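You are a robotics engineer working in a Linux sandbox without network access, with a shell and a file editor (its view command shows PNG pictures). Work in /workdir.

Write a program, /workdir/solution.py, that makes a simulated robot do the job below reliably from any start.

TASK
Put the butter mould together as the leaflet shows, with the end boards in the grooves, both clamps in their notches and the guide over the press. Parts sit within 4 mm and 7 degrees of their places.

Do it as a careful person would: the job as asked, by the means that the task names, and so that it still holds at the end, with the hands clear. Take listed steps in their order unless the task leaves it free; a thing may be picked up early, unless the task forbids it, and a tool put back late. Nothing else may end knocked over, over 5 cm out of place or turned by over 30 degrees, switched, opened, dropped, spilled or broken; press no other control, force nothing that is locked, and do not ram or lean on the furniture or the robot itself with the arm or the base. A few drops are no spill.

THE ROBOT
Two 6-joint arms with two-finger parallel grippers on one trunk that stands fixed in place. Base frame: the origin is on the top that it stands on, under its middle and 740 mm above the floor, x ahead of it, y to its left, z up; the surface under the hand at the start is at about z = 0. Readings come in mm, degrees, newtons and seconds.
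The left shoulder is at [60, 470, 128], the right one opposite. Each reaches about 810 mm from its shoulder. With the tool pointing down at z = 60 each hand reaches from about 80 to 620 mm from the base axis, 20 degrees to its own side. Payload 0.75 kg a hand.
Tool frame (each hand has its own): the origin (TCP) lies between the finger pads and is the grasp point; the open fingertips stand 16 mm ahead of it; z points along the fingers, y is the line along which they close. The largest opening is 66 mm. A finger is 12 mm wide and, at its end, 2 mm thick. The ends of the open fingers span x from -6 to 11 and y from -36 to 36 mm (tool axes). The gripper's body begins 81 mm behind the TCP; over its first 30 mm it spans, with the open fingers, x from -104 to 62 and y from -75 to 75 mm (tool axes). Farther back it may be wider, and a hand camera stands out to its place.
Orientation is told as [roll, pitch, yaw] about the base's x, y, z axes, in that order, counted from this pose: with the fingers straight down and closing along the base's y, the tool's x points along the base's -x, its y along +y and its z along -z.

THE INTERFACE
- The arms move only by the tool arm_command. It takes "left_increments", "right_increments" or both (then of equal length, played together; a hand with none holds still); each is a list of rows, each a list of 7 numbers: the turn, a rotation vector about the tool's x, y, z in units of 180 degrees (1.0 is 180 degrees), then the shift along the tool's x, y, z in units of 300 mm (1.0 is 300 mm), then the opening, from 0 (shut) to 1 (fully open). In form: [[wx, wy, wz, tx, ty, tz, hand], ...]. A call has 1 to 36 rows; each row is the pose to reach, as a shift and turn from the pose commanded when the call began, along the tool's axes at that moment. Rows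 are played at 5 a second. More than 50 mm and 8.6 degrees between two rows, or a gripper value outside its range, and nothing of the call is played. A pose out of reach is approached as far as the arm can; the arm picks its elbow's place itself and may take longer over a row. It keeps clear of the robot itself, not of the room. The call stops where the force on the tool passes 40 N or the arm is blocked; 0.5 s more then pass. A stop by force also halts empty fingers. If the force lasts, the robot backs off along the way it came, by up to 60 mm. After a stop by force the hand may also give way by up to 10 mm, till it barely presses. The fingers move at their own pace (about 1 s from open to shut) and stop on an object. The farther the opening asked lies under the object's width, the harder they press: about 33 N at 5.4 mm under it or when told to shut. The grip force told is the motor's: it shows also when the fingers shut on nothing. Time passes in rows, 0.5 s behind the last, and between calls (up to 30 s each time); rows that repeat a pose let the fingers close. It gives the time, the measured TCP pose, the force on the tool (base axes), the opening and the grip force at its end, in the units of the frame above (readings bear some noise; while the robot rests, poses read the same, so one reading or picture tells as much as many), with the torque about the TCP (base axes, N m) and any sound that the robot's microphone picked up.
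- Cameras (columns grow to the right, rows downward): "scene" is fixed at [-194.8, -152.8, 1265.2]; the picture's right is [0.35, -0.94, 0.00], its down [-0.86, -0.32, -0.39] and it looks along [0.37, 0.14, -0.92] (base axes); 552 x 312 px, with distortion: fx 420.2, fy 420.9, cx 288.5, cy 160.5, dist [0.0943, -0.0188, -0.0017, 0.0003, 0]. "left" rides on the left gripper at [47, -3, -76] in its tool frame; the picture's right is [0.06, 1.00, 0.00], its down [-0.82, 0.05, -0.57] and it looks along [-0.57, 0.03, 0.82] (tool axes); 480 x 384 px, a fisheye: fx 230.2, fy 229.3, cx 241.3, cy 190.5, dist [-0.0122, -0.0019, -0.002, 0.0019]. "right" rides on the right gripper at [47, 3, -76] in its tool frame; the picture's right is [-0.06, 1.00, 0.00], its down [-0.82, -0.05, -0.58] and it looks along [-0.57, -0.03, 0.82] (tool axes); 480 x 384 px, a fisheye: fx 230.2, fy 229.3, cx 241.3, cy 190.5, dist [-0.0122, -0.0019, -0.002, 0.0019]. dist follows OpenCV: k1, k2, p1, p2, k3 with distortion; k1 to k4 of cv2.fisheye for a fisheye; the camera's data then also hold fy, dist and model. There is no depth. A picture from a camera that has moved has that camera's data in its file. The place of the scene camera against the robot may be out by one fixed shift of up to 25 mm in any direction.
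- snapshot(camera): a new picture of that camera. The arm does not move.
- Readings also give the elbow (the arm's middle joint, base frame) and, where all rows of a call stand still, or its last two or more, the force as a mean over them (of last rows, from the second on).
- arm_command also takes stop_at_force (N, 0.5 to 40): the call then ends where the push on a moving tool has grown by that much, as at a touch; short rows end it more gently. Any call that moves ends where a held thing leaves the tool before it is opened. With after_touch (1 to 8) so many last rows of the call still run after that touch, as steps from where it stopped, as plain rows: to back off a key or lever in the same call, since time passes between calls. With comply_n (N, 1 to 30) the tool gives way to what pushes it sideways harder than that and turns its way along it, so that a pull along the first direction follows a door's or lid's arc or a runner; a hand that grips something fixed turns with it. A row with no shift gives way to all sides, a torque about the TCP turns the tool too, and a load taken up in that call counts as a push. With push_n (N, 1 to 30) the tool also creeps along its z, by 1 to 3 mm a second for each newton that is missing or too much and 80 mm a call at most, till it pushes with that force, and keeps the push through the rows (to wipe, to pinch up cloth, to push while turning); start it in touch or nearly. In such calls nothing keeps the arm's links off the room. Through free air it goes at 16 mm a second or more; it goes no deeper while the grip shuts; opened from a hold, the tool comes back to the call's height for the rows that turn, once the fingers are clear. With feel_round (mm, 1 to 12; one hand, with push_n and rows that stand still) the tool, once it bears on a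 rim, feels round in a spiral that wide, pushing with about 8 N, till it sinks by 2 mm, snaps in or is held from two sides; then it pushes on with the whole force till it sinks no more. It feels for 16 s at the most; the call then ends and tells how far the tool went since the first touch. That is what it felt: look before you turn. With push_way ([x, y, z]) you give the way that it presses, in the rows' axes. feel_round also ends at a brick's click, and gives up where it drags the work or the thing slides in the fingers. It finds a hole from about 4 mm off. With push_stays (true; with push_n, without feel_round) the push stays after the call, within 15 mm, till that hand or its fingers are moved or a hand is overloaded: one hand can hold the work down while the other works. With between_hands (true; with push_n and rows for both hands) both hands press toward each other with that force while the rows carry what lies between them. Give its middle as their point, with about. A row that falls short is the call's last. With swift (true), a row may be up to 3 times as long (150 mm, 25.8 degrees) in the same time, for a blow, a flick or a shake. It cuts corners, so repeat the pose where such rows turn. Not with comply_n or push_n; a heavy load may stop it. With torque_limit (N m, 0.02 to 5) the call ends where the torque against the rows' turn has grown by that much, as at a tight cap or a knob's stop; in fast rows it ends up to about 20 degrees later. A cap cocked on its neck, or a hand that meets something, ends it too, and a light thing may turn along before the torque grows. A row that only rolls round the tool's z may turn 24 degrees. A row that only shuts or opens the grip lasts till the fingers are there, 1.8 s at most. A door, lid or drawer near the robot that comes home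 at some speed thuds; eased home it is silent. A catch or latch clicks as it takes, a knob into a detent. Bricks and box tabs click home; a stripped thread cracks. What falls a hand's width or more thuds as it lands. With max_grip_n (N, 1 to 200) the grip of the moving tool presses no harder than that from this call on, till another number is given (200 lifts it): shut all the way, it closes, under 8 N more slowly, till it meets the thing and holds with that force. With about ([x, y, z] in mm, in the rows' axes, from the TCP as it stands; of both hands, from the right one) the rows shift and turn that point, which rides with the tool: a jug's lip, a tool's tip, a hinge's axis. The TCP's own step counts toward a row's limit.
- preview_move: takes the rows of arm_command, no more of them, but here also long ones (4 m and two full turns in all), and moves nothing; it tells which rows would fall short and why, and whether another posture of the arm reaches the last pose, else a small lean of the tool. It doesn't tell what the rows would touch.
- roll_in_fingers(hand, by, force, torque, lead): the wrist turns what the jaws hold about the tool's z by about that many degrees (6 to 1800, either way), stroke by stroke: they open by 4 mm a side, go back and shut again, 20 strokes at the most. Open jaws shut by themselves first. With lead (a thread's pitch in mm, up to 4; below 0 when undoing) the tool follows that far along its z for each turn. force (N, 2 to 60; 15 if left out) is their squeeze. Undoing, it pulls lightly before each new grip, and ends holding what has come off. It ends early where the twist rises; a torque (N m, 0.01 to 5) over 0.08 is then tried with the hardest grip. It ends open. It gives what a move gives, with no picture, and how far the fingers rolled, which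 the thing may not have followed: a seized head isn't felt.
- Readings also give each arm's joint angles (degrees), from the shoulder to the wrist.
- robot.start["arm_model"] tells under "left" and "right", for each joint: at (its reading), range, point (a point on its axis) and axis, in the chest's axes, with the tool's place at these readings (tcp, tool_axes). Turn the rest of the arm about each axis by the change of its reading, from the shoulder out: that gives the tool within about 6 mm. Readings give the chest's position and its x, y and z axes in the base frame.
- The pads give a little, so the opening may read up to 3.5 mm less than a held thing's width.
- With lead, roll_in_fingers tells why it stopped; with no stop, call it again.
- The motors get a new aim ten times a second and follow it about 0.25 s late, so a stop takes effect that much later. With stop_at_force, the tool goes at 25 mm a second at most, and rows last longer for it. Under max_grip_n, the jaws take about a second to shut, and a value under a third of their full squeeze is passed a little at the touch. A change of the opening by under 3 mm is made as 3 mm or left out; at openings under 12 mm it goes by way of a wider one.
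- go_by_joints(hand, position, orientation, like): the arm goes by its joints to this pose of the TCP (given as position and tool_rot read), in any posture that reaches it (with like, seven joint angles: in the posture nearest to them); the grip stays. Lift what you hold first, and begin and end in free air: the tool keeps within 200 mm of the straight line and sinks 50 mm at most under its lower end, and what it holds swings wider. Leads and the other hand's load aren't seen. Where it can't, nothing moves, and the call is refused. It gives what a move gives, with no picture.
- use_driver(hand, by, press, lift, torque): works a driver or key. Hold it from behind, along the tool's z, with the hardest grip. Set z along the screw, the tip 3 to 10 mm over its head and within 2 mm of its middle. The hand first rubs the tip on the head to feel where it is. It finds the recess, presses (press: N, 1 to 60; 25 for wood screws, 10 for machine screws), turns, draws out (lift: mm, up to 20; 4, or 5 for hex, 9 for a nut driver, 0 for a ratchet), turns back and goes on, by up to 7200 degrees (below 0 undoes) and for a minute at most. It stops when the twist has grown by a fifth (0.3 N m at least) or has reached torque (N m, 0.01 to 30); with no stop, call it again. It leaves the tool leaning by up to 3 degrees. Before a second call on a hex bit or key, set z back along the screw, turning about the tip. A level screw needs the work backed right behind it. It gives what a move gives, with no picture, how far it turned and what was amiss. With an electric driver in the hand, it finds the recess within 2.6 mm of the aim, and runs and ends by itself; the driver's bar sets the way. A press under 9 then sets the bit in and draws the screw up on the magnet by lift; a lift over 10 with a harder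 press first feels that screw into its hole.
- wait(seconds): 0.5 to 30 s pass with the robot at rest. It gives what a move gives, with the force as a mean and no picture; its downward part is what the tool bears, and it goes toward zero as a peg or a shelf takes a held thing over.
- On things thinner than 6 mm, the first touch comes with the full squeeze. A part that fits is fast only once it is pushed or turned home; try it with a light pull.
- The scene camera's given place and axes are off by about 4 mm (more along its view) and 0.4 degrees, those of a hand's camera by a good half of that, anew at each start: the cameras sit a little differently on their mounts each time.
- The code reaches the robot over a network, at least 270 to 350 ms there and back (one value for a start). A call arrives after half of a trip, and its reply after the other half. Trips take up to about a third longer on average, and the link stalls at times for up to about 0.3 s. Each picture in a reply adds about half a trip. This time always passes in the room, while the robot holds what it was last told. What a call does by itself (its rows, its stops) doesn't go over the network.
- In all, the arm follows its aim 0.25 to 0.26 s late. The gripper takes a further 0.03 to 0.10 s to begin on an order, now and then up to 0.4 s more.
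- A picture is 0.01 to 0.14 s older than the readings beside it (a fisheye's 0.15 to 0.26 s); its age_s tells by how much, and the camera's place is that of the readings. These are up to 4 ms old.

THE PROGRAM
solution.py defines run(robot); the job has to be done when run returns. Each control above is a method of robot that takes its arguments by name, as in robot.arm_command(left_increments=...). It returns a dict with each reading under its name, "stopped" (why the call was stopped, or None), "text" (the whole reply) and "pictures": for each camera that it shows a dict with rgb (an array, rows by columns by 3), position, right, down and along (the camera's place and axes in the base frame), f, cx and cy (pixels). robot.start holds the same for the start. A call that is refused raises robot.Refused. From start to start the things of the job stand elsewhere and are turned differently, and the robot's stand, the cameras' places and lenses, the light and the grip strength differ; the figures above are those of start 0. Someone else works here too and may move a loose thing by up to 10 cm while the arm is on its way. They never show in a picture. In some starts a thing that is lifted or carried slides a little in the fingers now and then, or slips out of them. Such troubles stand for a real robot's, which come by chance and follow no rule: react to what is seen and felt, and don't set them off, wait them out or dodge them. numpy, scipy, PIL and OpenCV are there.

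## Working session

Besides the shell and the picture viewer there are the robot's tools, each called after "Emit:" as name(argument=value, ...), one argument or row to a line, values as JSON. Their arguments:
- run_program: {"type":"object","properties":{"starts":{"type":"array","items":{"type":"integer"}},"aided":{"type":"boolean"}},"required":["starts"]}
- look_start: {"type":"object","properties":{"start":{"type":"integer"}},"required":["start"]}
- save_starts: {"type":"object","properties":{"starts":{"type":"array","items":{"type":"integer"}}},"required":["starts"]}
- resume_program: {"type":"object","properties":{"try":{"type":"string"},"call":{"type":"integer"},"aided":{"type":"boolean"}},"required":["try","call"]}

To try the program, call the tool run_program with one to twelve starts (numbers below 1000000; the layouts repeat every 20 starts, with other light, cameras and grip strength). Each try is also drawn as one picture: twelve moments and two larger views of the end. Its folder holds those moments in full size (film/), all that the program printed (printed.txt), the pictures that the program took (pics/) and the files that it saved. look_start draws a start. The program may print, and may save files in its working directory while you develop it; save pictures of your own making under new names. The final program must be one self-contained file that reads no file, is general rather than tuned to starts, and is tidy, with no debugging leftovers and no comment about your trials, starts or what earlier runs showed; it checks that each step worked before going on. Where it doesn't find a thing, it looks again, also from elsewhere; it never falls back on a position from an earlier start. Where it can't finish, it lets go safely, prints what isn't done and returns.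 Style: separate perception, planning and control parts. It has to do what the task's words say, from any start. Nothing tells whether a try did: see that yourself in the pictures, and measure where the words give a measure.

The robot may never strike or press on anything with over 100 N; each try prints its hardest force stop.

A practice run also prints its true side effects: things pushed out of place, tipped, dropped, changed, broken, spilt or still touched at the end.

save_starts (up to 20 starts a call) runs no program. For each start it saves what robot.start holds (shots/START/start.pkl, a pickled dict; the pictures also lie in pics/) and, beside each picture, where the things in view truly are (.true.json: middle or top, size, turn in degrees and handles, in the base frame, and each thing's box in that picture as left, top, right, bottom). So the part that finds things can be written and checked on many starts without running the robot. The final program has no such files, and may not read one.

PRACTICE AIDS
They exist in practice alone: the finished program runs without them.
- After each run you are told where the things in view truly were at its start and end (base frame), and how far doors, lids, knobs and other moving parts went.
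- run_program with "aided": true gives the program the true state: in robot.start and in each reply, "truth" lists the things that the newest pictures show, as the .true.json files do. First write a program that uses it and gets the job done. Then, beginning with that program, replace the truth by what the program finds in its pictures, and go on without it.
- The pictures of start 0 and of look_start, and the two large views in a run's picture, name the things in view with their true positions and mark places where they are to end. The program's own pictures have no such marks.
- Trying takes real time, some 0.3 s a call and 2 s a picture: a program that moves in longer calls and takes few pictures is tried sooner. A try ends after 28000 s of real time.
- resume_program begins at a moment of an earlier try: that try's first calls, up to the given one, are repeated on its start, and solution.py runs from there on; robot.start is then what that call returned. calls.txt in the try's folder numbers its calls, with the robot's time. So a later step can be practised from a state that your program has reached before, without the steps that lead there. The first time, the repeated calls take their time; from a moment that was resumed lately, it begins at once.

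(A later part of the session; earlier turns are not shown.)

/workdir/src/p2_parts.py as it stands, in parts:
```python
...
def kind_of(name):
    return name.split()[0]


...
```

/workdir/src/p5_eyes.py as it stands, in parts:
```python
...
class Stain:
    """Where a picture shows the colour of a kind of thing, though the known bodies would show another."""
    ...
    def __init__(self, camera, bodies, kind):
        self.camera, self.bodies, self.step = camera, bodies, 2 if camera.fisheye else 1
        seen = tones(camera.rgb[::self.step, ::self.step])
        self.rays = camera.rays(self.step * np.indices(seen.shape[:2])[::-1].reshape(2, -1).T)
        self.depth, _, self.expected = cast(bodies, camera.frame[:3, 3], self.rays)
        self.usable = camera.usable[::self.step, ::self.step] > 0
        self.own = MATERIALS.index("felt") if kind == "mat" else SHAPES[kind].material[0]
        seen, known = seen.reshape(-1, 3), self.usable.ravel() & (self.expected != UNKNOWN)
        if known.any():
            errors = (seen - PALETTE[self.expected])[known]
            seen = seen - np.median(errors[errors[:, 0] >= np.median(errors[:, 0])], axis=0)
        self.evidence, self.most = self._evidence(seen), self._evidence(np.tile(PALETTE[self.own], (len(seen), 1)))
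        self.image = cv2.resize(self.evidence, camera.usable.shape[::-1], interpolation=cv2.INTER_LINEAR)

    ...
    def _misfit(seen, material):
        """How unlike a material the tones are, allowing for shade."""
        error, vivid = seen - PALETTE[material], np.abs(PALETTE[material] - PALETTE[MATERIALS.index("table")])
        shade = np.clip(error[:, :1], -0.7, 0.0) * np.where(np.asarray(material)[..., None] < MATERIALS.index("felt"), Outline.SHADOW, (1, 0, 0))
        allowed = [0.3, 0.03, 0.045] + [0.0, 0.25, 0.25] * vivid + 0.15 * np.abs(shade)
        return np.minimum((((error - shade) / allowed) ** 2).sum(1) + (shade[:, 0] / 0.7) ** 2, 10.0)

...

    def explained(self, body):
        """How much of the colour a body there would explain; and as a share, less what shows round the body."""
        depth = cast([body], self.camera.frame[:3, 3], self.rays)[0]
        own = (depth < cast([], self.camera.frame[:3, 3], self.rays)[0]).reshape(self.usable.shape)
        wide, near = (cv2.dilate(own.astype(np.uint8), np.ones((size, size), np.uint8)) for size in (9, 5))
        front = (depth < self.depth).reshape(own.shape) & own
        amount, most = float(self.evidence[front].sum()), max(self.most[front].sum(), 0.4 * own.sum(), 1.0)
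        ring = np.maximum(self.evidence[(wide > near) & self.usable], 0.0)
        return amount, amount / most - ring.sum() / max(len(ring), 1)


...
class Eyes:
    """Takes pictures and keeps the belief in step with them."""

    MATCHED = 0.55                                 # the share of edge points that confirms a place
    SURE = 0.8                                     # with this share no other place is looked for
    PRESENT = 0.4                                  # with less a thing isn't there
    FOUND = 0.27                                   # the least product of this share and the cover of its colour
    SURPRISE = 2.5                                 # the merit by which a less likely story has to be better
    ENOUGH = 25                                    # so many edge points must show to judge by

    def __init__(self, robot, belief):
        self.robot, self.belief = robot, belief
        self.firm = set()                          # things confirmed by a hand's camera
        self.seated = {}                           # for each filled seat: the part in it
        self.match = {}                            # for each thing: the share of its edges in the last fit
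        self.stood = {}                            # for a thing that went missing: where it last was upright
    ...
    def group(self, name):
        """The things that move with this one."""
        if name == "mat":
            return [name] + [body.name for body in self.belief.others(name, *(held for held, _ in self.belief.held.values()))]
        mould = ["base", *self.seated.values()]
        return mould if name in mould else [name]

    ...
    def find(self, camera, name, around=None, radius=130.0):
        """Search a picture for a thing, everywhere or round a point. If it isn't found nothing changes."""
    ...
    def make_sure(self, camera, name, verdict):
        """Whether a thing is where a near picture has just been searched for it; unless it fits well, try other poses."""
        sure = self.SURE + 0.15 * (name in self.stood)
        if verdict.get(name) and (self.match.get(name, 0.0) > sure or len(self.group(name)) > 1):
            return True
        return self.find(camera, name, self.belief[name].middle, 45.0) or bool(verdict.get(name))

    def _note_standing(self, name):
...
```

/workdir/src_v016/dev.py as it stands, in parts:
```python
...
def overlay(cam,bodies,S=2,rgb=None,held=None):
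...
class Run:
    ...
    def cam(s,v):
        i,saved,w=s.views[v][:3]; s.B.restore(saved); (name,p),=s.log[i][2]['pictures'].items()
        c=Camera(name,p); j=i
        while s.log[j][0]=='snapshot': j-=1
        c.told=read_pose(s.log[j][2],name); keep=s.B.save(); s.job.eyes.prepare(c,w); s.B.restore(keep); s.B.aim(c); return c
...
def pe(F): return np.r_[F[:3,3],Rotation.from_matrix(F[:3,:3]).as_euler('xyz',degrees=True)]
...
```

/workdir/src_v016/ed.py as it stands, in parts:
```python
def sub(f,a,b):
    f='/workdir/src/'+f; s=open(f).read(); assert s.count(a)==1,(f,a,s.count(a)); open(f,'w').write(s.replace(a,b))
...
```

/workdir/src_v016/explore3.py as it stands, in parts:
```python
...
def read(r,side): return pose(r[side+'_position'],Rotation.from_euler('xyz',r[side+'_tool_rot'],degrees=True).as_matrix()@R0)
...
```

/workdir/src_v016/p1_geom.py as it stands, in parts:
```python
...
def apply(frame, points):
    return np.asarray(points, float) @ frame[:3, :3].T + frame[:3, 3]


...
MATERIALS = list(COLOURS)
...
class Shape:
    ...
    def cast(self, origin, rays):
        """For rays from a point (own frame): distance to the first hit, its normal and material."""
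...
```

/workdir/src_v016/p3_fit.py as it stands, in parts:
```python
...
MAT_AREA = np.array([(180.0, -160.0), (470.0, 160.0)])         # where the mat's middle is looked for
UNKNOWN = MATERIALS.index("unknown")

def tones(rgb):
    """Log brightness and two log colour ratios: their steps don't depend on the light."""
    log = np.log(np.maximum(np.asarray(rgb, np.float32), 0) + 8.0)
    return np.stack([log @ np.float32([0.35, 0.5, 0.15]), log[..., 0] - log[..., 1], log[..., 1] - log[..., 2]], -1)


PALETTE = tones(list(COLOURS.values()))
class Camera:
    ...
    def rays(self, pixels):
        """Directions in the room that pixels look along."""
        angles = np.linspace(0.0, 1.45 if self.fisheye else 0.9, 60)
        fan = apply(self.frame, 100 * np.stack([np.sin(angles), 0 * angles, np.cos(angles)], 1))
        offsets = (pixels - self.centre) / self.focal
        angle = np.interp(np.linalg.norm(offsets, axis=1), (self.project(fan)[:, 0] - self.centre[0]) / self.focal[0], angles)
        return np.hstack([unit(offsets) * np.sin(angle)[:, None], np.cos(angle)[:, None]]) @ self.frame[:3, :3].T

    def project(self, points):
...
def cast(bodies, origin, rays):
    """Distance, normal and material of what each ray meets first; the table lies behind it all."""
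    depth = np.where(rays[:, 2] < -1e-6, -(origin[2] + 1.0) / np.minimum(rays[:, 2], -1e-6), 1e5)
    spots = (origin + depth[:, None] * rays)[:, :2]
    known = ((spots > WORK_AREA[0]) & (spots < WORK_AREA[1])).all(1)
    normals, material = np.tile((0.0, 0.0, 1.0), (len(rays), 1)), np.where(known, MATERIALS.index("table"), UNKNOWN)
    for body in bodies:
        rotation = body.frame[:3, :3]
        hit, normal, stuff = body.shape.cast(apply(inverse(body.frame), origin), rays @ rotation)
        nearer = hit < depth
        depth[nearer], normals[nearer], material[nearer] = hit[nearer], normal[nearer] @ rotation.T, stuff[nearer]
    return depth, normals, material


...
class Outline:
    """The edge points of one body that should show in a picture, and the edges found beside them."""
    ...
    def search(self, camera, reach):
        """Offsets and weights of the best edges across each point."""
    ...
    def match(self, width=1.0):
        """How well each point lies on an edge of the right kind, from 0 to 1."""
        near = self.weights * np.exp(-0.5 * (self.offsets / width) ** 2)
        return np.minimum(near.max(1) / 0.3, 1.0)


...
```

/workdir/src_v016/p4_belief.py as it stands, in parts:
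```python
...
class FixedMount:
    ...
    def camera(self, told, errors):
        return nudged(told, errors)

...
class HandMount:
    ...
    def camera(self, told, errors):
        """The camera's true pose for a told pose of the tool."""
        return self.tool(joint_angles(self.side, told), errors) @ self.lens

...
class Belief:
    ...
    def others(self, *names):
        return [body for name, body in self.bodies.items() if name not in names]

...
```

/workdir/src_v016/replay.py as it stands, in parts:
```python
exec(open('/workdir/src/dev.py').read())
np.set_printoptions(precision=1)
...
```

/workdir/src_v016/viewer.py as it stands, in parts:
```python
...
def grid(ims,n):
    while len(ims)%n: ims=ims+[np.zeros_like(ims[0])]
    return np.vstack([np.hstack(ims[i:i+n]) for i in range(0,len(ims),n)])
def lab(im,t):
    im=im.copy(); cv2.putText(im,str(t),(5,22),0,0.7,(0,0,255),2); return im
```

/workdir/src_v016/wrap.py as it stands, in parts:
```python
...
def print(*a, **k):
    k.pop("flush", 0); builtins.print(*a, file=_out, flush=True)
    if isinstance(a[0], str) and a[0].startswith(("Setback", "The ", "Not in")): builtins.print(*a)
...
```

View /workdir/view/a.png

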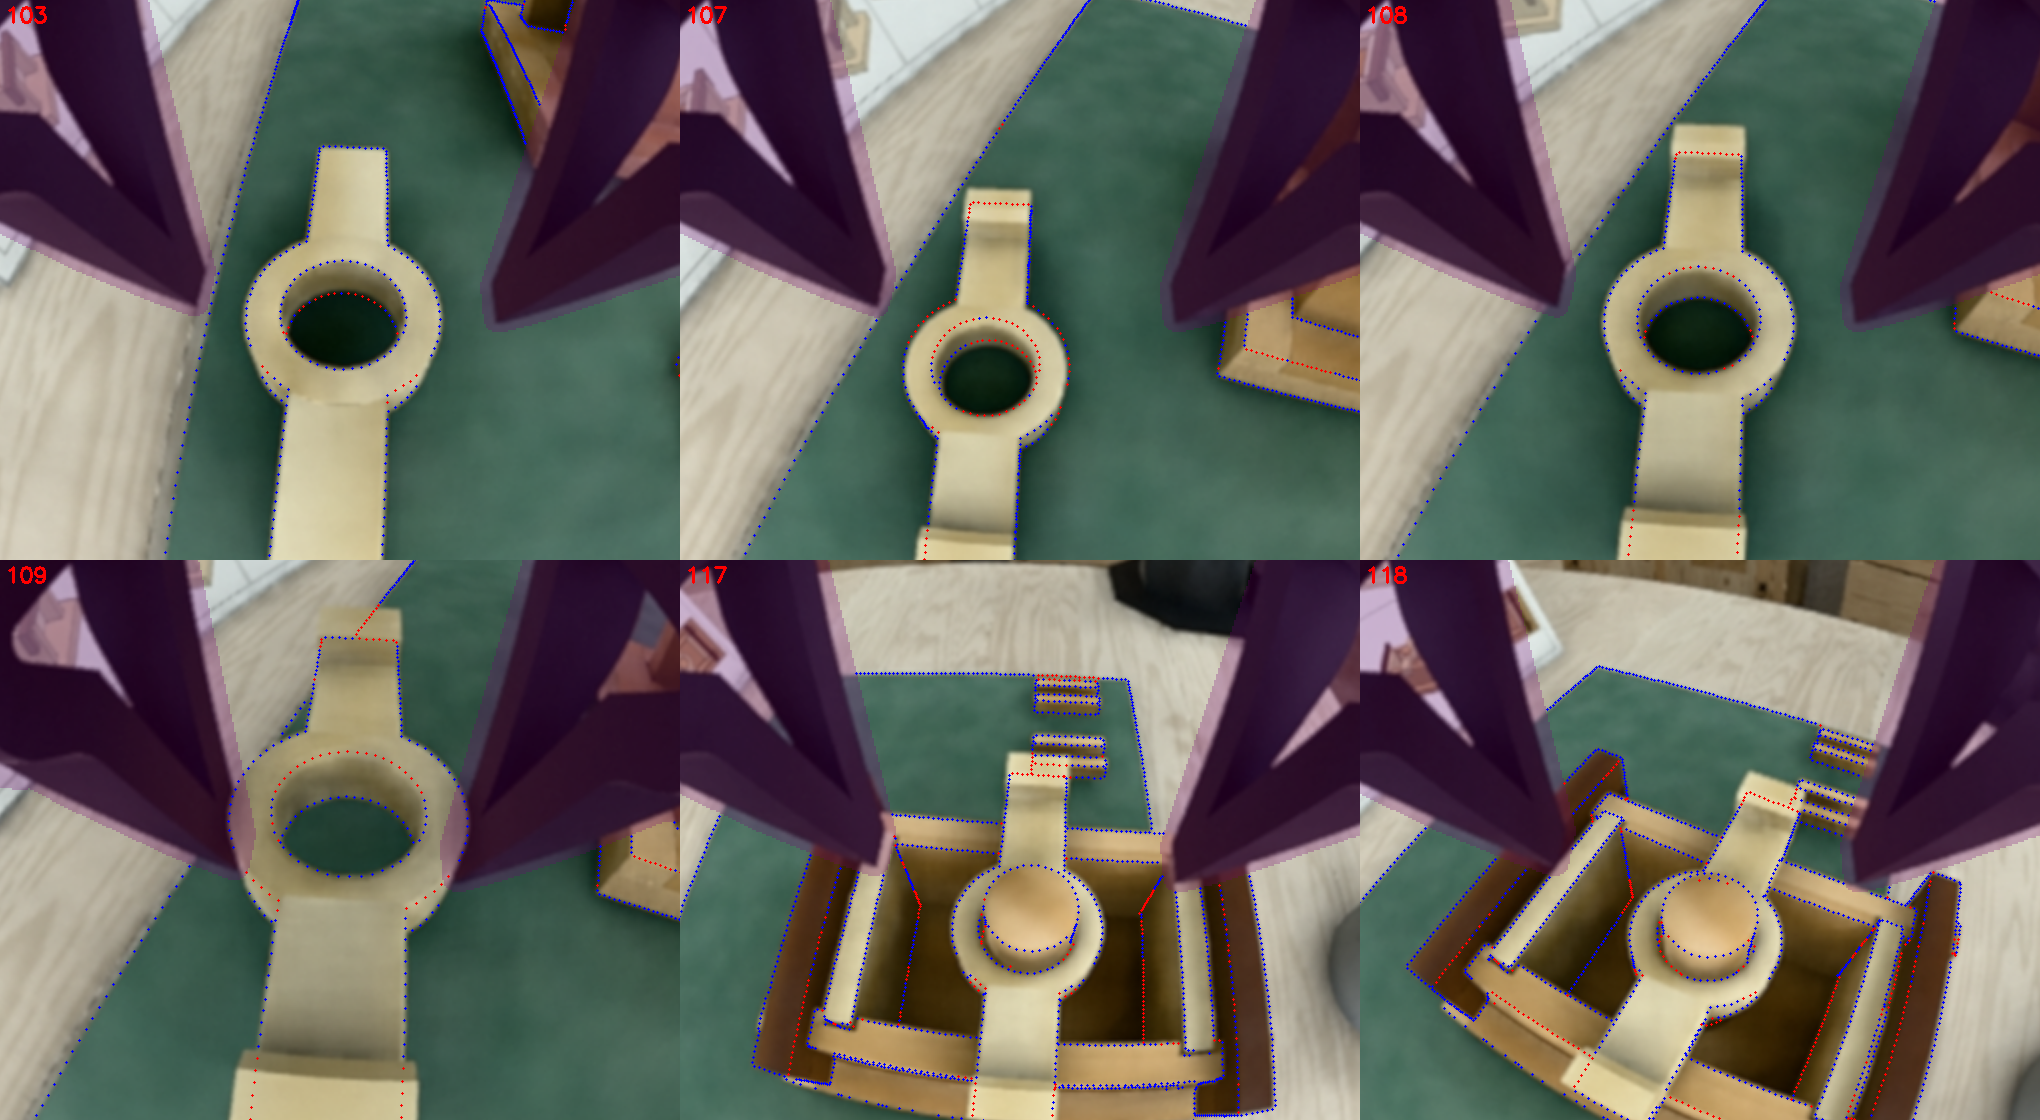

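```bash
cd /workdir; export OMP_NUM_THREADS=1; cat > /tmp/a.py <<'E'
exec(open('/workdir/src/dev.py').read())
R=Run('018_start60'); ims=[]
for v in (102,107,108):
    c=R.cam(v); B=R.B
    st=Stain(c,B.others('guide'),'guide')
    print(v,'explained',st.explained(B['guide']), 'max',st.image.max())
    px=c.project(apply(B['guide'].frame,[(30,0,28),(-30,0,28),(0,20,28)])); 
    for p in px.astype(int): print(c.rgb[p[1],p[0]], tones(c.rgb[p[1],p[0]]), PALETTE[MATERIALS.index('pale')], st.image[p[1],p[0]])
    seen=tones(c.rgb[::2,::2]).reshape(-1,3); known=st.usable.ravel()&(st.expected!=UNKNOWN); e=(seen-PALETTE[st.expected])[known]
    print('offset',np.median(e[e[:,0]>=np.median(e[:,0])],axis=0)); 
    for m in set(st.expected[known]): print(MATERIALS[m],(st.expected[known]==m).sum(),np.median(e[st.expected[known]==m],axis=0))
    ims+= [np.clip(c.rgb[...,::-1],0,255).astype(np.uint8), cv2.cvtColor(((st.image+1)*127).astype(np.uint8),cv2.COLOR_GRAY2BGR)]
cv2.imwrite('view/a.png',grid(ims,2))
E
python3 /tmp/a.py; grep -h "== find .* \(left\|right\)" runs/01[78]_*/trace.txt | awk '{print $3, ($0~/False/?"F":"T")}' | sort | uniq -c
```

```text
102 explained (-92.9134750366211, np.float32(-0.044013962)) max 0.9976105
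[219.12 208.46 165.9 ] [5.36 0.05 0.22] [5.36 0.08 0.25] 0.0
[222.88 213.58 172.61] [5.38 0.04 0.2 ] [5.36 0.08 0.25] 0.0
[222.42 212.28 169.5 ] [5.38 0.05 0.22] [5.36 0.08 0.25] -0.00030171958
offset [ 0.31  0.09 -0.07]
wood 588 [-0.83 -0.    0.26]
dark 62 [-0.24 -0.12  0.17]
rack 452 [ 0.39 -0.18 -0.28]
felt 14453 [ 0.26  0.08 -0.07]
table 6902 [ 0.07 -0.04  0.02]
107 explained (-196.1168975830078, np.float32(-0.09520238)) max 1.0
[209.45 203.42 167.86] [5.34 0.03 0.18] [5.36 0.08 0.25] 0.0
[202.   185.81 135.29] [5.25 0.08 0.3 ] [5.36 0.08 0.25] 0.038582087
[210.81 201.7  165.7 ] [5.33 0.04 0.19] [5.36 0.08 0.25] -0.016877485
offset [ 0.23  0.07 -0.07]
table 6305 [ 0.03 -0.04  0.02]
wood 1914 [-0.37  0.    0.1 ]
dark 113 [ 0.25 -0.1   0.08]
felt 13853 [ 0.19  0.06 -0.06]
108 explained (-196.48941040039062, np.float32(-0.07296302)) max 0.9996388
[191.39 184.94 152.67] [5.25 0.03 0.18] [5.36 0.08 0.25] 0.0
[193.83 177.86 129.86] [5.21 0.08 0.3 ] [5.36 0.08 0.25] 0.0
[194.94 185.97 152.  ] [5.25 0.05 0.19] [5.36 0.08 0.25] -0.000112465976
offset [ 0.23  0.08 -0.07]
table 6230 [ 0.01 -0.04  0.02]
wood 1152 [-0.38 -0.01  0.09]
felt 15584 [ 0.18  0.06 -0.06]
     72 base F
      7 base T
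     34 clamp F
     18 clamp T
     16 end F
     35 end T
     44 guide F
      8 guide T
      5 press F
     10 press T
     25 side F
     24 side T
```

```bash
cd /workdir; export OMP_NUM_THREADS=1; cat > /tmp/a.py <<'E'
exec(open('/workdir/src/dev.py').read())
import os
rows=[]
runs=[r for r in sorted(os.listdir('runs')) if r[:3] in('014','016','017','018') and os.path.exists(f'runs/{r}/log.pkl')]
for r in runs:
    try: R=Run(r)
    except Exception as e: print(r,e); continue
    for v in range(0,min(len(R.views),100),6):
        c=R.cam(v); B=R.B
        seen=tones(c.rgb[::4,::4]); rays=c.rays(4*np.indices(seen.shape[:2])[::-1].reshape(2,-1).T)
        d,n,m=cast(B.others(),c.frame[:3,3],rays); ok=(c.usable[::4,::4]>0).ravel()&(n[:,2]>.9)
        e=seen.reshape(-1,3)-PALETTE[m]
        row={'run':r,'cam':c.name}
        for k in ('felt','table','wood','pale','dark'):
            s=ok&(m==MATERIALS.index(k))
            if s.sum()>40: row[k]=np.median(e[s],0); row['n'+k]=s.sum()
        rows.append(row)
pickle.dump(rows,open('/tmp/tones.pkl','wb'))
E
time python3 /tmp/a.py; cat > /tmp/b.py <<'E'
import pickle,numpy as np
np.set_printoptions(precision=3,suppress=True)
rows=pickle.load(open('/tmp/tones.pkl','rb'))
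for a in ('felt','table','wood','pale','dark'):
    x=np.array([r[a] for r in rows if a in r]); print(a,len(x),np.median(x,0),x.std(0))
for a in ('wood','pale','dark','table'):
  for b in ('felt','table'):
    x=np.array([r[a]-r[b] for r in rows if a in r and b in r]); print(a,'-',b,len(x),np.median(x,0),x.std(0))
for run in sorted({r['run'] for r in rows}):
    print(run,*[(k[0],np.median([r[k] for r in rows if r['run']==run and r['cam']=='left' and k in r],0).round(2)) for k in ('felt','table','wood','pale')])
E
python3 /tmp/b.py 2>/dev/null
```

```text
felt 557 [-0.003  0.062 -0.008] [0.239 0.078 0.067]
table 557 [-0.033 -0.014  0.023] [0.136 0.031 0.027]
wood 534 [-0.383  0.009  0.068] [0.229 0.042 0.111]
pale 402 [-0.251  0.012 -0.003] [0.21  0.033 0.049]
dark 216 [-0.079 -0.046 -0.062] [0.204 0.092 0.159]
wood - felt 534 [-0.369 -0.051  0.072] [0.244 0.083 0.111]
wood - table 534 [-0.337  0.023  0.052] [0.183 0.029 0.107]
pale - felt 402 [-0.214 -0.051  0.004] [0.207 0.074 0.06 ]
pale - table 402 [-0.16   0.023 -0.031] [0.182 0.015 0.041]
dark - felt 216 [-0.092 -0.123 -0.048] [0.172 0.116 0.151]
dark - table 216 [-0.025 -0.025 -0.085] [0.159 0.086 0.153]
table - felt 557 [-0.044 -0.073  0.032] [0.204 0.073 0.063]
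table - table 557 [0. 0. 0.] [0. 0. 0.]
014_start70 ('f', array([0.16, 0.11, 0.  ], dtype=float32)) ('t', array([ 0.1 , -0.02,  0.02], dtype=float32)) ('w', array([-0.2 ,  0.01,  0.08], dtype=float32)) ('p', array([-0.24,  0.01, -0.  ], dtype=float32))
014_start71 ('f', array([-0.18,  0.03,  0.05], dtype=float32)) ('t', array([-0.17, -0.02,  0.02], dtype=float32)) ('w', array([-0.52,  0.  ,  0.12], dtype=float32)) ('p', array([-0.4 ,  0.01,  0.01], dtype=float32))
014_start72 ('f', array([0.04, 0.08, 0.02], dtype=float32)) ('t', array([-0.02, -0.01,  0.06], dtype=float32)) ('w', array([-0.29, -0.  ,  0.07], dtype=float32)) ('p', array([-0.28,  0.01,  0.02], dtype=float32))
014_start73 ('f', array([ 0.27,  0.12, -0.01], dtype=float32)) ('t', array([ 0.09, -0.01,  0.05], dtype=float32)) ('w', array([-0.12, -0.01,  0.04], dtype=float32)) ('p', array([0.02, 0.  , 0.01], dtype=float32))
014_start74 ('f', array([-0.44, -0.16,  0.11], dtype=float32)) ('t', array([-0.22, -0.03,  0.01], dtype=float32)) ('w', array([-0.43, -0.01,  0.08], dtype=float32)) ('p', array([-0.36, -0.  ,  0.01], dtype=float32))
014_start76 ('f', array([-0.01,  0.04, -0.05], dtype=float32)) ('t', array([-0.04, -0.03,  0.01], dtype=float32)) ('w', array([-0.46, -0.02,  0.04], dtype=float32)) ('p', array([-0.17, -0.01, -0.03], dtype=float32))
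014_start77 ('f', array([ 0.22,  0.13, -0.04], dtype=float32)) ('t', array([0.09, 0.01, 0.03], dtype=float32)) ('w', array([-0.16,  0.01,  0.01], dtype=float32)) ('p', array([-0.1 ,  0.04, -0.01], dtype=float32))
014_start78 ('f', array([ 0.05,  0.1 , -0.01], dtype=float32)) ('t', array([-0.05,  0.02,  0.04], dtype=float32)) ('w', array([-0.29,  0.03,  0.06], dtype=float32)) ('p', array([-0.23,  0.04,  0.01], dtype=float32))
016_start70 ('f', array([ 0.2 ,  0.11, -0.02], dtype=float32)) ('t', array([ 0.08, -0.02,  0.02], dtype=float32)) ('w', array([-0.24, -0.  ,  0.05], dtype=float32)) ('p', array([-0.01,  0.01, -0.01], dtype=float32))
016_start71 ('f', array([-0.32,  0.  ,  0.04], dtype=float32)) ('t', array([-0.24, -0.02,  0.03], dtype=float32)) ('w', array([-0.55,  0.01,  0.11], dtype=float32)) ('p', array([-0.35,  0.  , -0.  ], dtype=float32))
016_start74 ('f', array([-0.39, -0.1 ,  0.07], dtype=float32)) ('t', array([-0.22, -0.03,  0.02], dtype=float32)) ('w', array([-0.49,  0.01,  0.16], dtype=float32)) ('p', array([-0.41, -0.  ,  0.01], dtype=float32))
016_start76 ('f', array([ 0.11,  0.06, -0.07], dtype=float32)) ('t', array([-0.04, -0.03,  0.01], dtype=float32)) ('w', array([-0.49, -0.  ,  0.07], dtype=float32)) ('p', array([-0.15, -0.01, -0.03], dtype=float32))
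017_start4 ('f', array([-0.43, -0.1 ,  0.02], dtype=float32)) ('t', array([-0.26, -0.04, -0.01], dtype=float32)) ('w', array([-0.57, -0.01,  0.1 ], dtype=float32)) ('p', array([-0.47, -0.01, -0.02], dtype=float32))
017_start41 ('f', array([ 0.13,  0.15, -0.03], dtype=float32)) ('t', array([0.03, 0.02, 0.01], dtype=float32)) ('w', array([-0.37,  0.05,  0.06], dtype=float32)) ('p', array([-0.39,  0.06,  0.03], dtype=float32))
017_start43 ('f', array([-0.35, -0.13,  0.03], dtype=float32)) ('t', array([-0.23, -0.06,  0.01], dtype=float32)) ('w', array([-0.49, -0.03,  0.09], dtype=float32)) ('p', array([-0.41, -0.04, -0.01], dtype=float32))
017_start60 ('f', array([ 0.21,  0.08, -0.06], dtype=float32)) ('t', array([ 0.05, -0.05,  0.01], dtype=float32)) ('w', array([-0.24, -0.04,  0.  ], dtype=float32)) ('p', array([-0.05, -0.02, -0.03], dtype=float32))
017_start62 ('f', array([-0.15,  0.08, -0.01], dtype=float32)) ('t', array([-0.08,  0.  ,  0.01], dtype=float32)) ('w', array([-0.37,  0.  ,  0.01], dtype=float32)) ('p', array([-0.32,  0.02, -0.01], dtype=float32))
017_start65 ('f', array([-0.04,  0.06, -0.01], dtype=float32)) ('t', array([-0.08, -0.01,  0.02], dtype=float32)) ('w', array([-0.42,  0.01,  0.08], dtype=float32)) ('p', array([-0.46,  0.03,  0.05], dtype=float32))
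017_start66 ('f', array([ 0.09,  0.08, -0.  ], dtype=float32)) ('t', array([-0.02, -0.01,  0.04], dtype=float32)) ('w', array([-0.34,  0.01,  0.09], dtype=float32)) ('p', array([-0.22,  0.02,  0.02], dtype=float32))
017_start67 ('f', array([-0.12, -0.03, -0.04], dtype=float32)) ('t', array([-0.09, -0.02, -0.01], dtype=float32)) ('w', array([-0.37,  0.  ,  0.05], dtype=float32)) ('p', array([-0.32,  0.  , -0.03], dtype=float32))
017_start68 ('f', array([-0.02,  0.08,  0.01], dtype=float32)) ('t', array([-0.01, -0.01,  0.03], dtype=float32)) ('w', array([-0.36,  0.01,  0.08], dtype=float32)) ('p', array([-0.12,  0.01, -0.01], dtype=float32))
017_start69 ('f', array([-0.06,  0.12,  0.06], dtype=float32)) ('t', array([-0.02,  0.02,  0.06], dtype=float32)) ('w', array([-0.44,  0.04,  0.11], dtype=float32)) ('p', array([-0.22,  0.05,  0.04], dtype=float32))
018_start41 ('f', array([ 0.08,  0.12, -0.02], dtype=float32)) ('t', array([-0.03,  0.02,  0.03], dtype=float32)) ('w', array([-0.37,  0.05,  0.07], dtype=float32)) ('p', array([-0.16,  0.05, -0.01], dtype=float32))
018_start55 ('f', array([ 0.17,  0.14, -0.01], dtype=float32)) ('t', array([0.09, 0.02, 0.03], dtype=float32)) ('w', array([-0.23,  0.04,  0.05], dtype=float32)) ('p', array([-0.03,  0.06,  0.  ], dtype=float32))
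018_start59 ('f', array([ 0.03,  0.09, -0.03], dtype=float32)) ('t', array([-0.07,  0.01,  0.03], dtype=float32)) ('w', array([-0.28,  0.02,  0.04], dtype=float32)) ('p', array([-0.15,  0.03, -0.01], dtype=float32))
018_start60 ('f', array([ 0.15,  0.06, -0.04], dtype=float32)) ('t', array([ 0.14, -0.05,  0.01], dtype=float32)) ('w', array([-0.09, -0.04, -0.02], dtype=float32)) ('p', array([-0.05, -0.03, -0.03], dtype=float32))
018_start70 ('f', array([0.15, 0.08, 0.01], dtype=float32)) ('t', array([ 0.07, -0.02,  0.02], dtype=float32)) ('w', array([-0.22,  0.01,  0.08], dtype=float32)) ('p', array([-0.03,  0.01, -0.  ], dtype=float32))
018_start71 ('f', array([-0.4 , -0.05,  0.1 ], dtype=float32)) ('t', array([-0.12, -0.02,  0.02], dtype=float32)) ('w', array([-0.4 , -0.  ,  0.08], dtype=float32)) ('p', array([-0.31,  0.01,  0.01], dtype=float32))
018_start72 ('f', array([0.09, 0.1 , 0.01], dtype=float32)) ('t', array([-0.  , -0.01,  0.06], dtype=float32)) ('w', array([-0.31,  0.01,  0.09], dtype=float32)) ('p', array([-0.08,  0.01,  0.02], dtype=float32))
018_start73 ('f', array([ 0.27,  0.12, -0.  ], dtype=float32)) ('t', array([ 0.14, -0.01,  0.05], dtype=float32)) ('w', array([-0.1 , -0.02,  0.02], dtype=float32)) ('p', array([ 0.05,  0.  , -0.01], dtype=float32))
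018_start74 ('f', array([-0.42, -0.12,  0.07], dtype=float32)) ('t', array([-0.23, -0.03,  0.02], dtype=float32)) ('w', array([-0.51, -0.02,  0.06], dtype=float32)) ('p', array([-0.3 , -0.01, -0.  ], dtype=float32))
018_start76 ('f', array([ 0.01,  0.04, -0.05], dtype=float32)) ('t', array([-0.07, -0.03,  0.01], dtype=float32)) ('w', array([-0.41, -0.01,  0.05], dtype=float32)) ('p', array([-0.51,  0.02,  0.07], dtype=float32))
018_start77 ('f', array([ 0.23,  0.13, -0.04], dtype=float32)) ('t', array([0.09, 0.01, 0.02], dtype=float32)) ('w', array([-0.21,  0.02,  0.05], dtype=float32)) ('p', array([-0.02,  0.03, -0.02], dtype=float32))
018_start78 ('f', array([-0.03,  0.11,  0.  ], dtype=float32)) ('t', array([-0.06,  0.02,  0.04], dtype=float32)) ('w', array([-0.33,  0.04,  0.07], dtype=float32)) ('p', array([-0.19,  0.05,  0.01], dtype=float32))
real	0m45.266s
user	0m40.615s
sys	0m2.930s
```

```bash
cd /workdir; export OMP_NUM_THREADS=1; cp -r src src_v018; cat src/ed.py src/t_first.py src/t_fall.py src/t_last.py; cat > /tmp/cover.py <<'E'
exec(open('/workdir/src/dev.py').read())
import os,collections
out=collections.defaultdict(list)
runs=[r for r in sorted(os.listdir('runs')) if r[:3] in('014','018')]
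for r in runs:
    R=Run(r)
    for v in range(len(R.views)):
        w=R.views[v][3][3]
        if w and w!='base' and not R.views[v][1][2] and w in R.views[v][1][0]:
            c=R.cam(v); B=R.B; o=Outline(c,B[w],B.others())
            if o.count<75: continue
            o.search(c,3)
            if o.match().mean()<.75: continue
            out[kind_of(w)].append(Stain(c,B.others(w),kind_of(w)).explained(B[w])[1])
for k,x in out.items(): print(k,len(x),np.percentile(x,[0,5,10,25,50,75]))
E
python3 /tmp/cover.py
```

```text
def sub(f,a,b):
    f='/workdir/src/'+f; s=open(f).read(); assert s.count(a)==1,(f,a,s.count(a)); open(f,'w').write(s.replace(a,b))
def between(f,a,b,new):
    f='/workdir/src/'+f; s=open(f).read(); i=s.index(a); j=s.index(b,i) if b else len(s); open(f,'w').write(s[:i]+new+s[j:])
exec(open('src/dev.py').read())
exec(open('src/t_find.py').read().split('import os')[0].split('\n',2)[2])
ims=[]
for path in sys.argv[1:]:
    n=int(path.split('start')[1])%20; _,T=shot(n); R=Run(path); t0=time.time()
    for i,(k,kw,r) in enumerate(R.log):
        if k=='snapshot' and kw['camera']=='scene': break
    else: continue
    class Rb:
        def snapshot(s,camera): return R.log[i][2]
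    E,B=R.E,R.B; E.robot=Rb(); j=i
    while R.log[j][0]=='snapshot': j-=1
    cam=E.scene_picture({s:joint_angles(s,read_pose(R.log[j][2],s)) for s in SIDES})
    if not E.find_mat(cam): print(path,'NO MAT'); continue
    for k in NAMES:
        if k not in B.bodies: E.find(cam,k)
    print(path,n,i,report(B,T),'%.0fs'%(time.time()-t0),flush=True)
    B.aim(cam); ims.append(lab(overlay(cam,B.others())[60:560,140:980],path))
if len(ims)<=4: cv2.imwrite('view/a.png',grid(ims,2))
exec(open('src/dev.py').read())
import os
def last_state(path):
    R=Run(path); B,E=R.B,R.E; B.restore(R.views[-1][1]); i=max(i for i,(k,kw,r) in enumerate(R.log) if k=='snapshot' and kw['camera']=='scene')
    class Rb:
        def snapshot(s,camera): return R.log[i][2]
    E.robot=Rb(); r=[r for k,_,r in R.log[:i] if k!='snapshot'][-1]
    c=E.scene_picture({s:joint_angles(s,read_pose(r,s)) for s in SIDES}); return R,c,R.things(i)
def err(B,n,things,G):
    b=B[n]; p=apply(G@b.frame,(0,0,b.shape.high[2]/2)); t=min((t for t in things if KIND.get(t['name'])==b.kind),key=lambda t:np.linalg.norm(t['centre']-p))
    return 'd%.0f lean %.0f/%d'%(np.linalg.norm(t['centre']-p),lean(b.frame),t['tilt'])
if __name__=='__main__':
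  ims=[]
  for path in sys.argv[1:]:
    R,c,things=last_state(path); B,E=R.B,R.E
    m=[t for t in R.things(0) if KIND.get(t['name'])=='mat'][0]; G=lambda: shift(*m['centre'][:2])@turn('z',wrap(m['yaw']+90,180))@inverse(shift(*B['mat'].frame[:2,3])@turn('z',heading(B['mat'].frame)))
    E.take_stock(c); lost=[n for n in NAMES if n not in B.bodies]; print(path,'lost',lost)
    for rnd in range(2):
      out=''
      for n in lost:
        B.bodies.pop(n,None); t0=time.time(); ok=E.find(c,n); out+=' | %s %s %.0fs'%(n,'q%.2f '%E.match[n]+err(B,n,things,G()) if ok else '--',time.time()-t0)
      print(out,flush=True)
    B.aim(c); x,y=c.project(np.array([300.,0,0])).astype(int); im=overlay(c,B.others(),3)
    ims.append(lab(cv2.resize(np.pad(im,((450,450),(450,450),(0,0)))[3*y+450-330:3*y+450+330,3*x+450-390:3*x+450+390],None,fx=.9,fy=.9,interpolation=cv2.INTER_AREA),path))
    pickle.dump(B.save(),open(f'/tmp/{path}.pkl','wb'))
  cv2.imwrite(os.environ.get('OUT','view/a.png'),grid(ims,2))
exec(open('src/dev.py').read())
ims=[]
for path in sys.argv[1:]:
    log,_=pickle.load(open(f'runs/{path}/log.pkl','rb'))
    r=[r for k,kw,r in log if k=='snapshot' and kw['camera']=='scene'][-1]; p=r['pictures']['scene']
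    R=Run(path); c=Camera('scene',p); x,y=c.project(np.array([300.,0,0])).astype(int)
    im=np.pad(p['rgb'][...,::-1],((150,150),(150,150),(0,0)))[y+150-110:y+150+110,x+150-130:x+150+130]
    ims.append(lab(cv2.resize(im,None,fx=2.7,fy=2.7,interpolation=cv2.INTER_CUBIC),path))
    t=r.get('truth',[]); t=t['things'] if isinstance(t,dict) else t
    print(path,' '.join('%s:z%d/t%d'%(KIND[a['name']],a['centre'][2],a['tilt']) for a in t if a['name'] in KIND))
cv2.imwrite('view/a.png',grid(ims,2))
side 116 [-0.74 -0.06  0.02  0.51  0.74  0.79]
end 123 [-0.12  0.01  0.21  0.73  0.89  0.91]
clamp 93 [0.53 0.62 0.68 0.76 0.82 0.85]
press 40 [-0.3  -0.29 -0.28 -0.2  -0.05  0.81]
guide 41 [-0.14 -0.09 -0.06 -0.03  0.02  0.29]
```

```bash
cd /workdir; export OMP_NUM_THREADS=1; python3 - <<'E'
exec(open('src/ed.py').read())
sub('p5_eyes.py','''        seen, known = seen.reshape(-1, 3), self.usable.ravel() & (self.expected != UNKNOWN)
        if known.any():
            errors = (seen - PALETTE[self.expected])[known]
''','''        seen, table = seen.reshape(-1, 3), self.usable.ravel() & (self.expected == TABLE)
        if table.sum() > 300:                      # the lit part of the table tells the light's strength and cast
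            errors = seen[table] - PALETTE[TABLE]
''')
sub('p5_eyes.py','PALETTE[MATERIALS.index("table")])','PALETTE[TABLE])')
sub('p3_fit.py','UNKNOWN = MATERIALS.index("unknown")','FELT, TABLE, UNKNOWN = map(MATERIALS.index, ("felt", "table", "unknown"))')
sub('p3_fit.py','MATERIALS.index("table"), UNKNOWN)','TABLE, UNKNOWN)')
sub('p5_eyes.py','MATERIALS.index("felt") if kind','FELT if kind')
sub('p5_eyes.py','< MATERIALS.index("felt"),','< FELT,')
E
python3 /tmp/cover.py
```

```text
side 116 [-0.04  0.43  0.55  0.71  0.75  0.81]
end 123 [-0.86  0.2   0.6   0.88  0.9   0.92]
clamp 93 [0.58 0.65 0.73 0.8  0.82 0.85]
press 40 [0.67 0.69 0.69 0.93 0.94 0.94]
guide 41 [0.14 0.19 0.47 0.68 0.88 0.92]
```

```bash
cd /workdir; export OMP_NUM_THREADS=1; cat > /tmp/cover2.py <<'E'
exec(open('/workdir/src/dev.py').read())
import os,collections
ims=[]
runs=[r for r in sorted(os.listdir('runs')) if r[:3] in('014','018')]
for r in runs:
    R=Run(r)
    for v in range(len(R.views)):
        w=R.views[v][3][3]
        if w and w!='base' and not R.views[v][1][2] and w in R.views[v][1][0]:
            c=R.cam(v); B=R.B; o=Outline(c,B[w],B.others())
            if o.count<75: continue
            o.search(c,3)
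            if o.match().mean()<.75: continue
            st=Stain(c,B.others(w),kind_of(w)); cv=st.explained(B[w])[1]
            if cv<.45:
                print(r,v,w,round(cv,2),(st.usable.ravel()&(st.expected==TABLE)).sum())
                ims.append(lab(np.hstack([overlay(c,B.others(),1)[:310,60:420], cv2.cvtColor(((st.image+1)*127).astype(np.uint8),cv2.COLOR_GRAY2BGR)[:310,60:420]]),f'{r} {v} {w}'))
cv2.imwrite('view/a.png',grid(ims[::max(1,len(ims)//12)][:12],3))
E
python3 /tmp/cover2.py
```

```text
014_start72 85 guide 0.14 2632
014_start72 86 guide 0.17 2505
014_start73 95 guide 0.19 10985
014_start73 96 guide 0.25 9952
018_start70 54 end 2 -0.86 7402
018_start70 55 end 2 -0.86 8017
018_start70 56 end 2 -0.79 8336
018_start70 58 end 2 -0.85 8481
018_start74 29 side 1 0.36 4264
018_start74 32 side 1 0.45 4721
018_start74 132 end 2 0.2 2395
018_start74 135 end 2 -0.19 3823
018_start74 136 end 2 0.13 3133
018_start78 32 end 1 0.25 9052
018_start78 154 side 2 0.01 7266
018_start78 155 side 2 -0.01 3654
018_start78 165 side 1 -0.04 2652
018_start78 166 side 1 -0.04 2189
018_start78 179 side 1 0.28 6269
```

View /workdir/view/a.png

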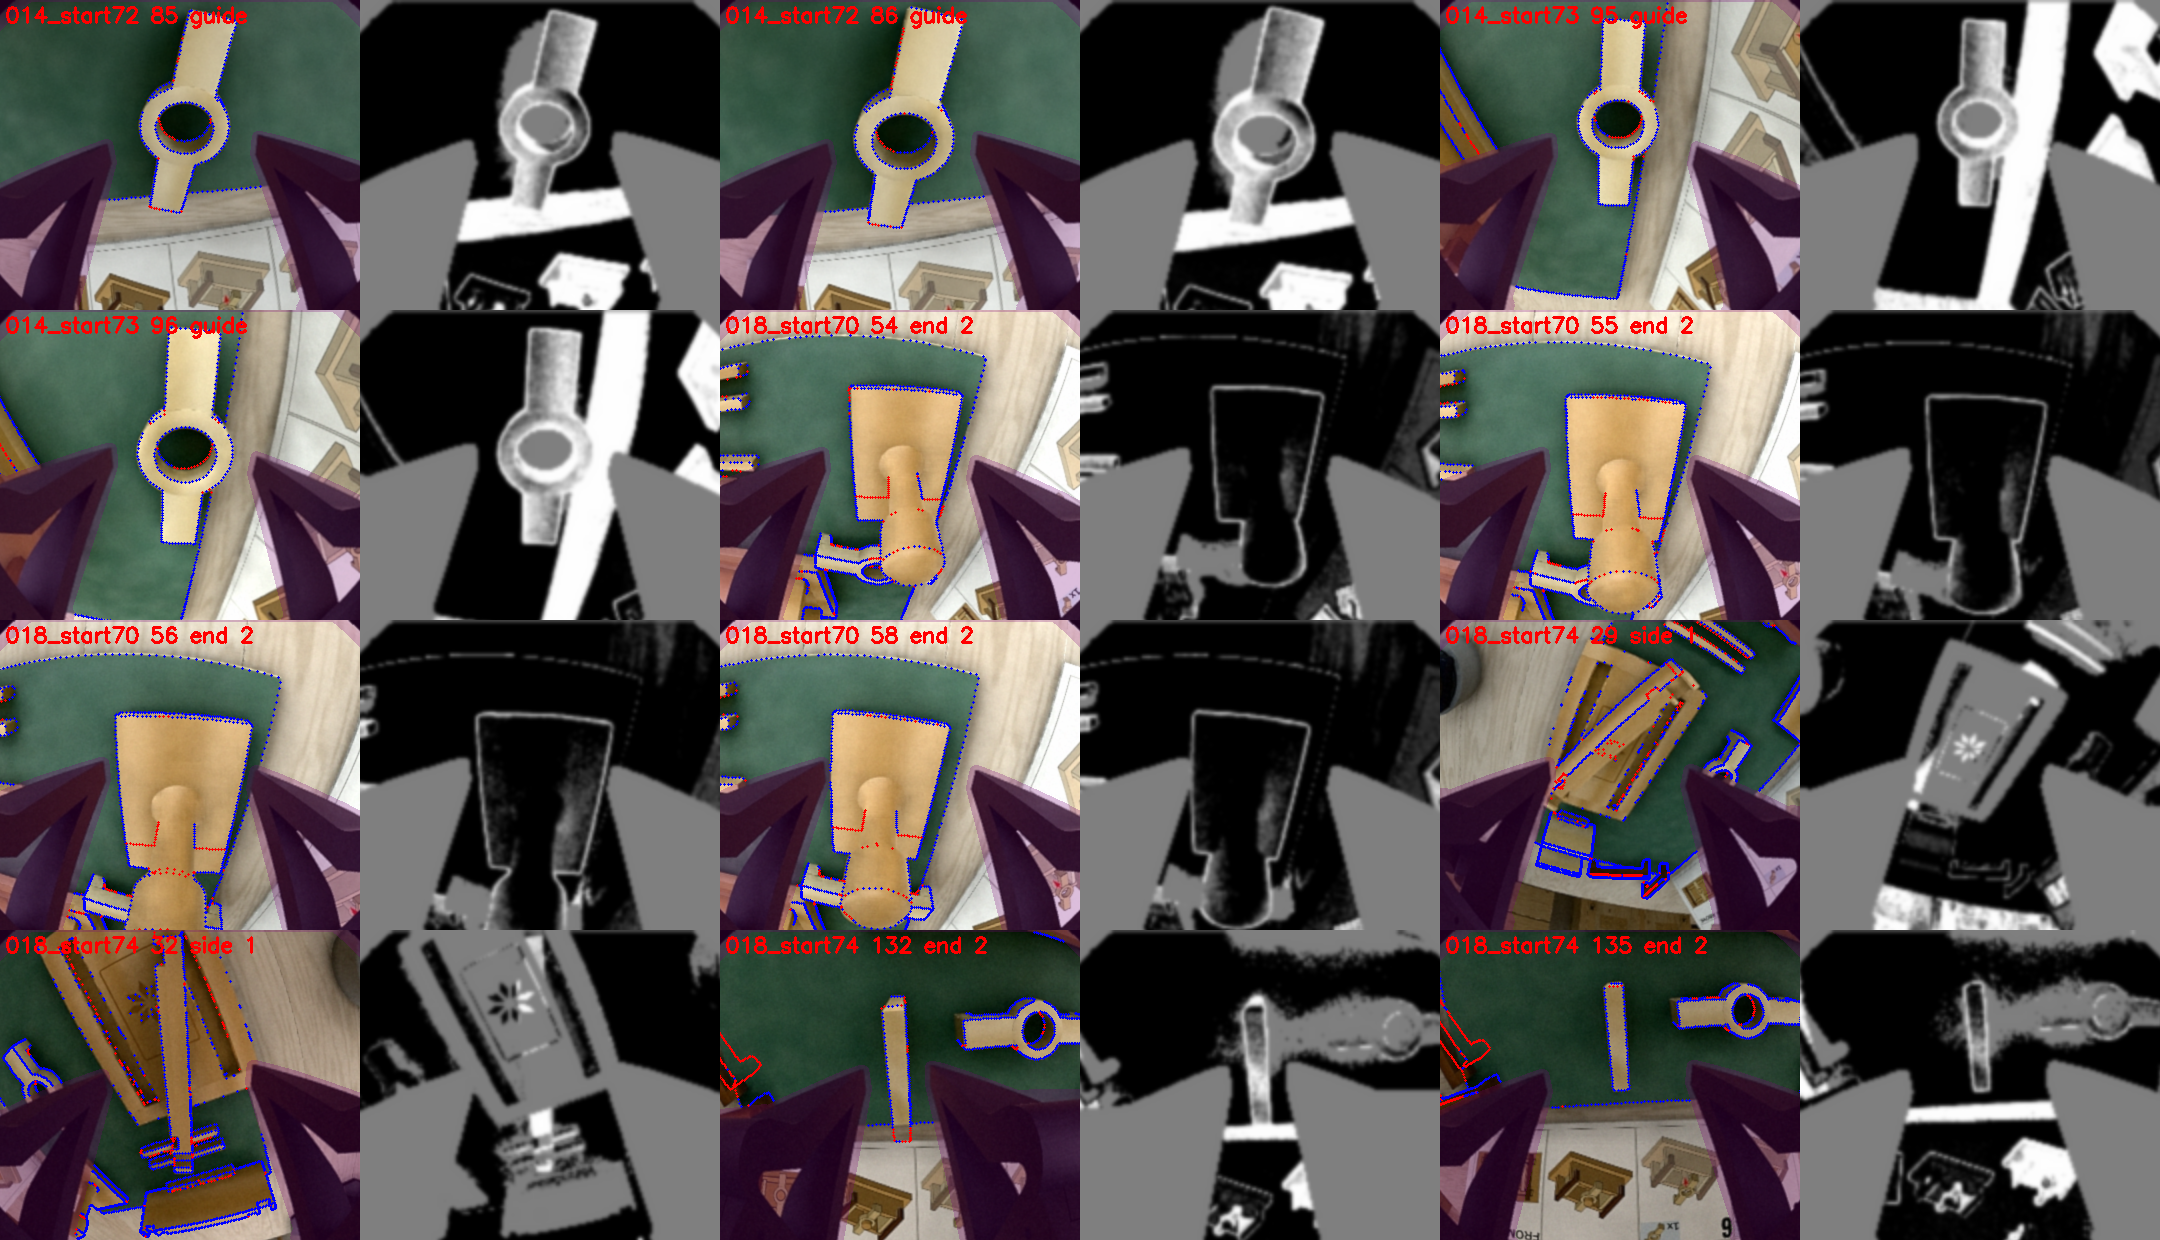

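```bash
cd /workdir; export OMP_NUM_THREADS=1; python3 - <<'E'
exec(open('src/ed.py').read())
sub('p5_eyes.py','''        seen, table = seen.reshape(-1, 3), self.usable.ravel() & (self.expected == TABLE)
''','''        seen, ahead = seen.reshape(-1, 3), camera.frame[0, 3] + self.depth * self.rays[:, 0]
        table = self.usable.ravel() & (self.expected == TABLE) & (ahead < MAT_AREA[1, 0])
''')
sub('p5_eyes.py','''        return self.find(camera, name, self.belief[name].middle, 45.0) or bool(verdict.get(name))
''','''        if self.find(camera, name, self.belief[name].middle, 45.0):
            return True
        stain = Stain(camera, self.belief.others(*self.group(name)), kind_of(name))
        return bool(verdict.get(name)) and stain.explained(self.belief[name])[1] > self.WRONG_COLOUR
''')
sub('p5_eyes.py','''    SURPRISE = 2.5 ''','''    WRONG_COLOUR = -0.45                           # with less cover the edges are those of another thing
    SURPRISE = 2.5 ''')
E
python3 /tmp/cover2.py; python3 /tmp/cover.py; cat > /tmp/a.py <<'E'
exec(open('/workdir/src/dev.py').read())
R=Run('018_start60')
for v in (102,103,107,108):
    c=R.cam(v); B=R.B; R.E.stood['guide']=B['guide'].middle; t0=time.time()
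    print(v,R.E.find(c,'guide',B['guide'].middle,45.),R.E.match,pe(B['guide'].frame),time.time()-t0)
E
python3 /tmp/a.py
```

```text
014_start73 95 guide 0.18 10985
014_start73 96 guide 0.24 9952
018_start70 54 end 2 -0.91 7402
018_start70 55 end 2 -0.9 8017
018_start70 56 end 2 -0.89 8336
018_start70 58 end 2 -0.9 8481
018_start74 29 side 1 0.36 4264
018_start74 32 side 1 0.45 4721
018_start78 32 end 1 0.25 9052
018_start78 154 side 2 0.01 7266
018_start78 155 side 2 -0.01 3654
018_start78 165 side 1 -0.04 2652
018_start78 166 side 1 -0.04 2189
018_start78 179 side 1 0.29 6269
side 116 [-0.04  0.43  0.54  0.71  0.75  0.8 ]
end 123 [-0.91  0.55  0.76  0.88  0.9   0.92]
clamp 93 [0.49 0.66 0.71 0.79 0.82 0.85]
press 40 [0.62 0.64 0.65 0.93 0.94 0.95]
guide 41 [0.18 0.73 0.82 0.87 0.89 0.92]
102 True {'guide': np.float64(0.9130703035187087)} [433.37 156.1   10.77  -0.07  -0.15  89.72] 3.817059278488159
103 True {'guide': np.float64(0.8881383904176632)} [433.68 155.89  10.81  -1.25  -0.5   89.67] 5.088196277618408
107 True {'guide': np.float64(0.8597508931796489)} [428.51  99.91   1.32   0.05   0.74 108.34] 4.140933990478516
108 True {'guide': np.float64(0.7932531265374735)} [428.8   99.84   0.35  -0.01   0.78 108.31] 4.742883682250977
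```

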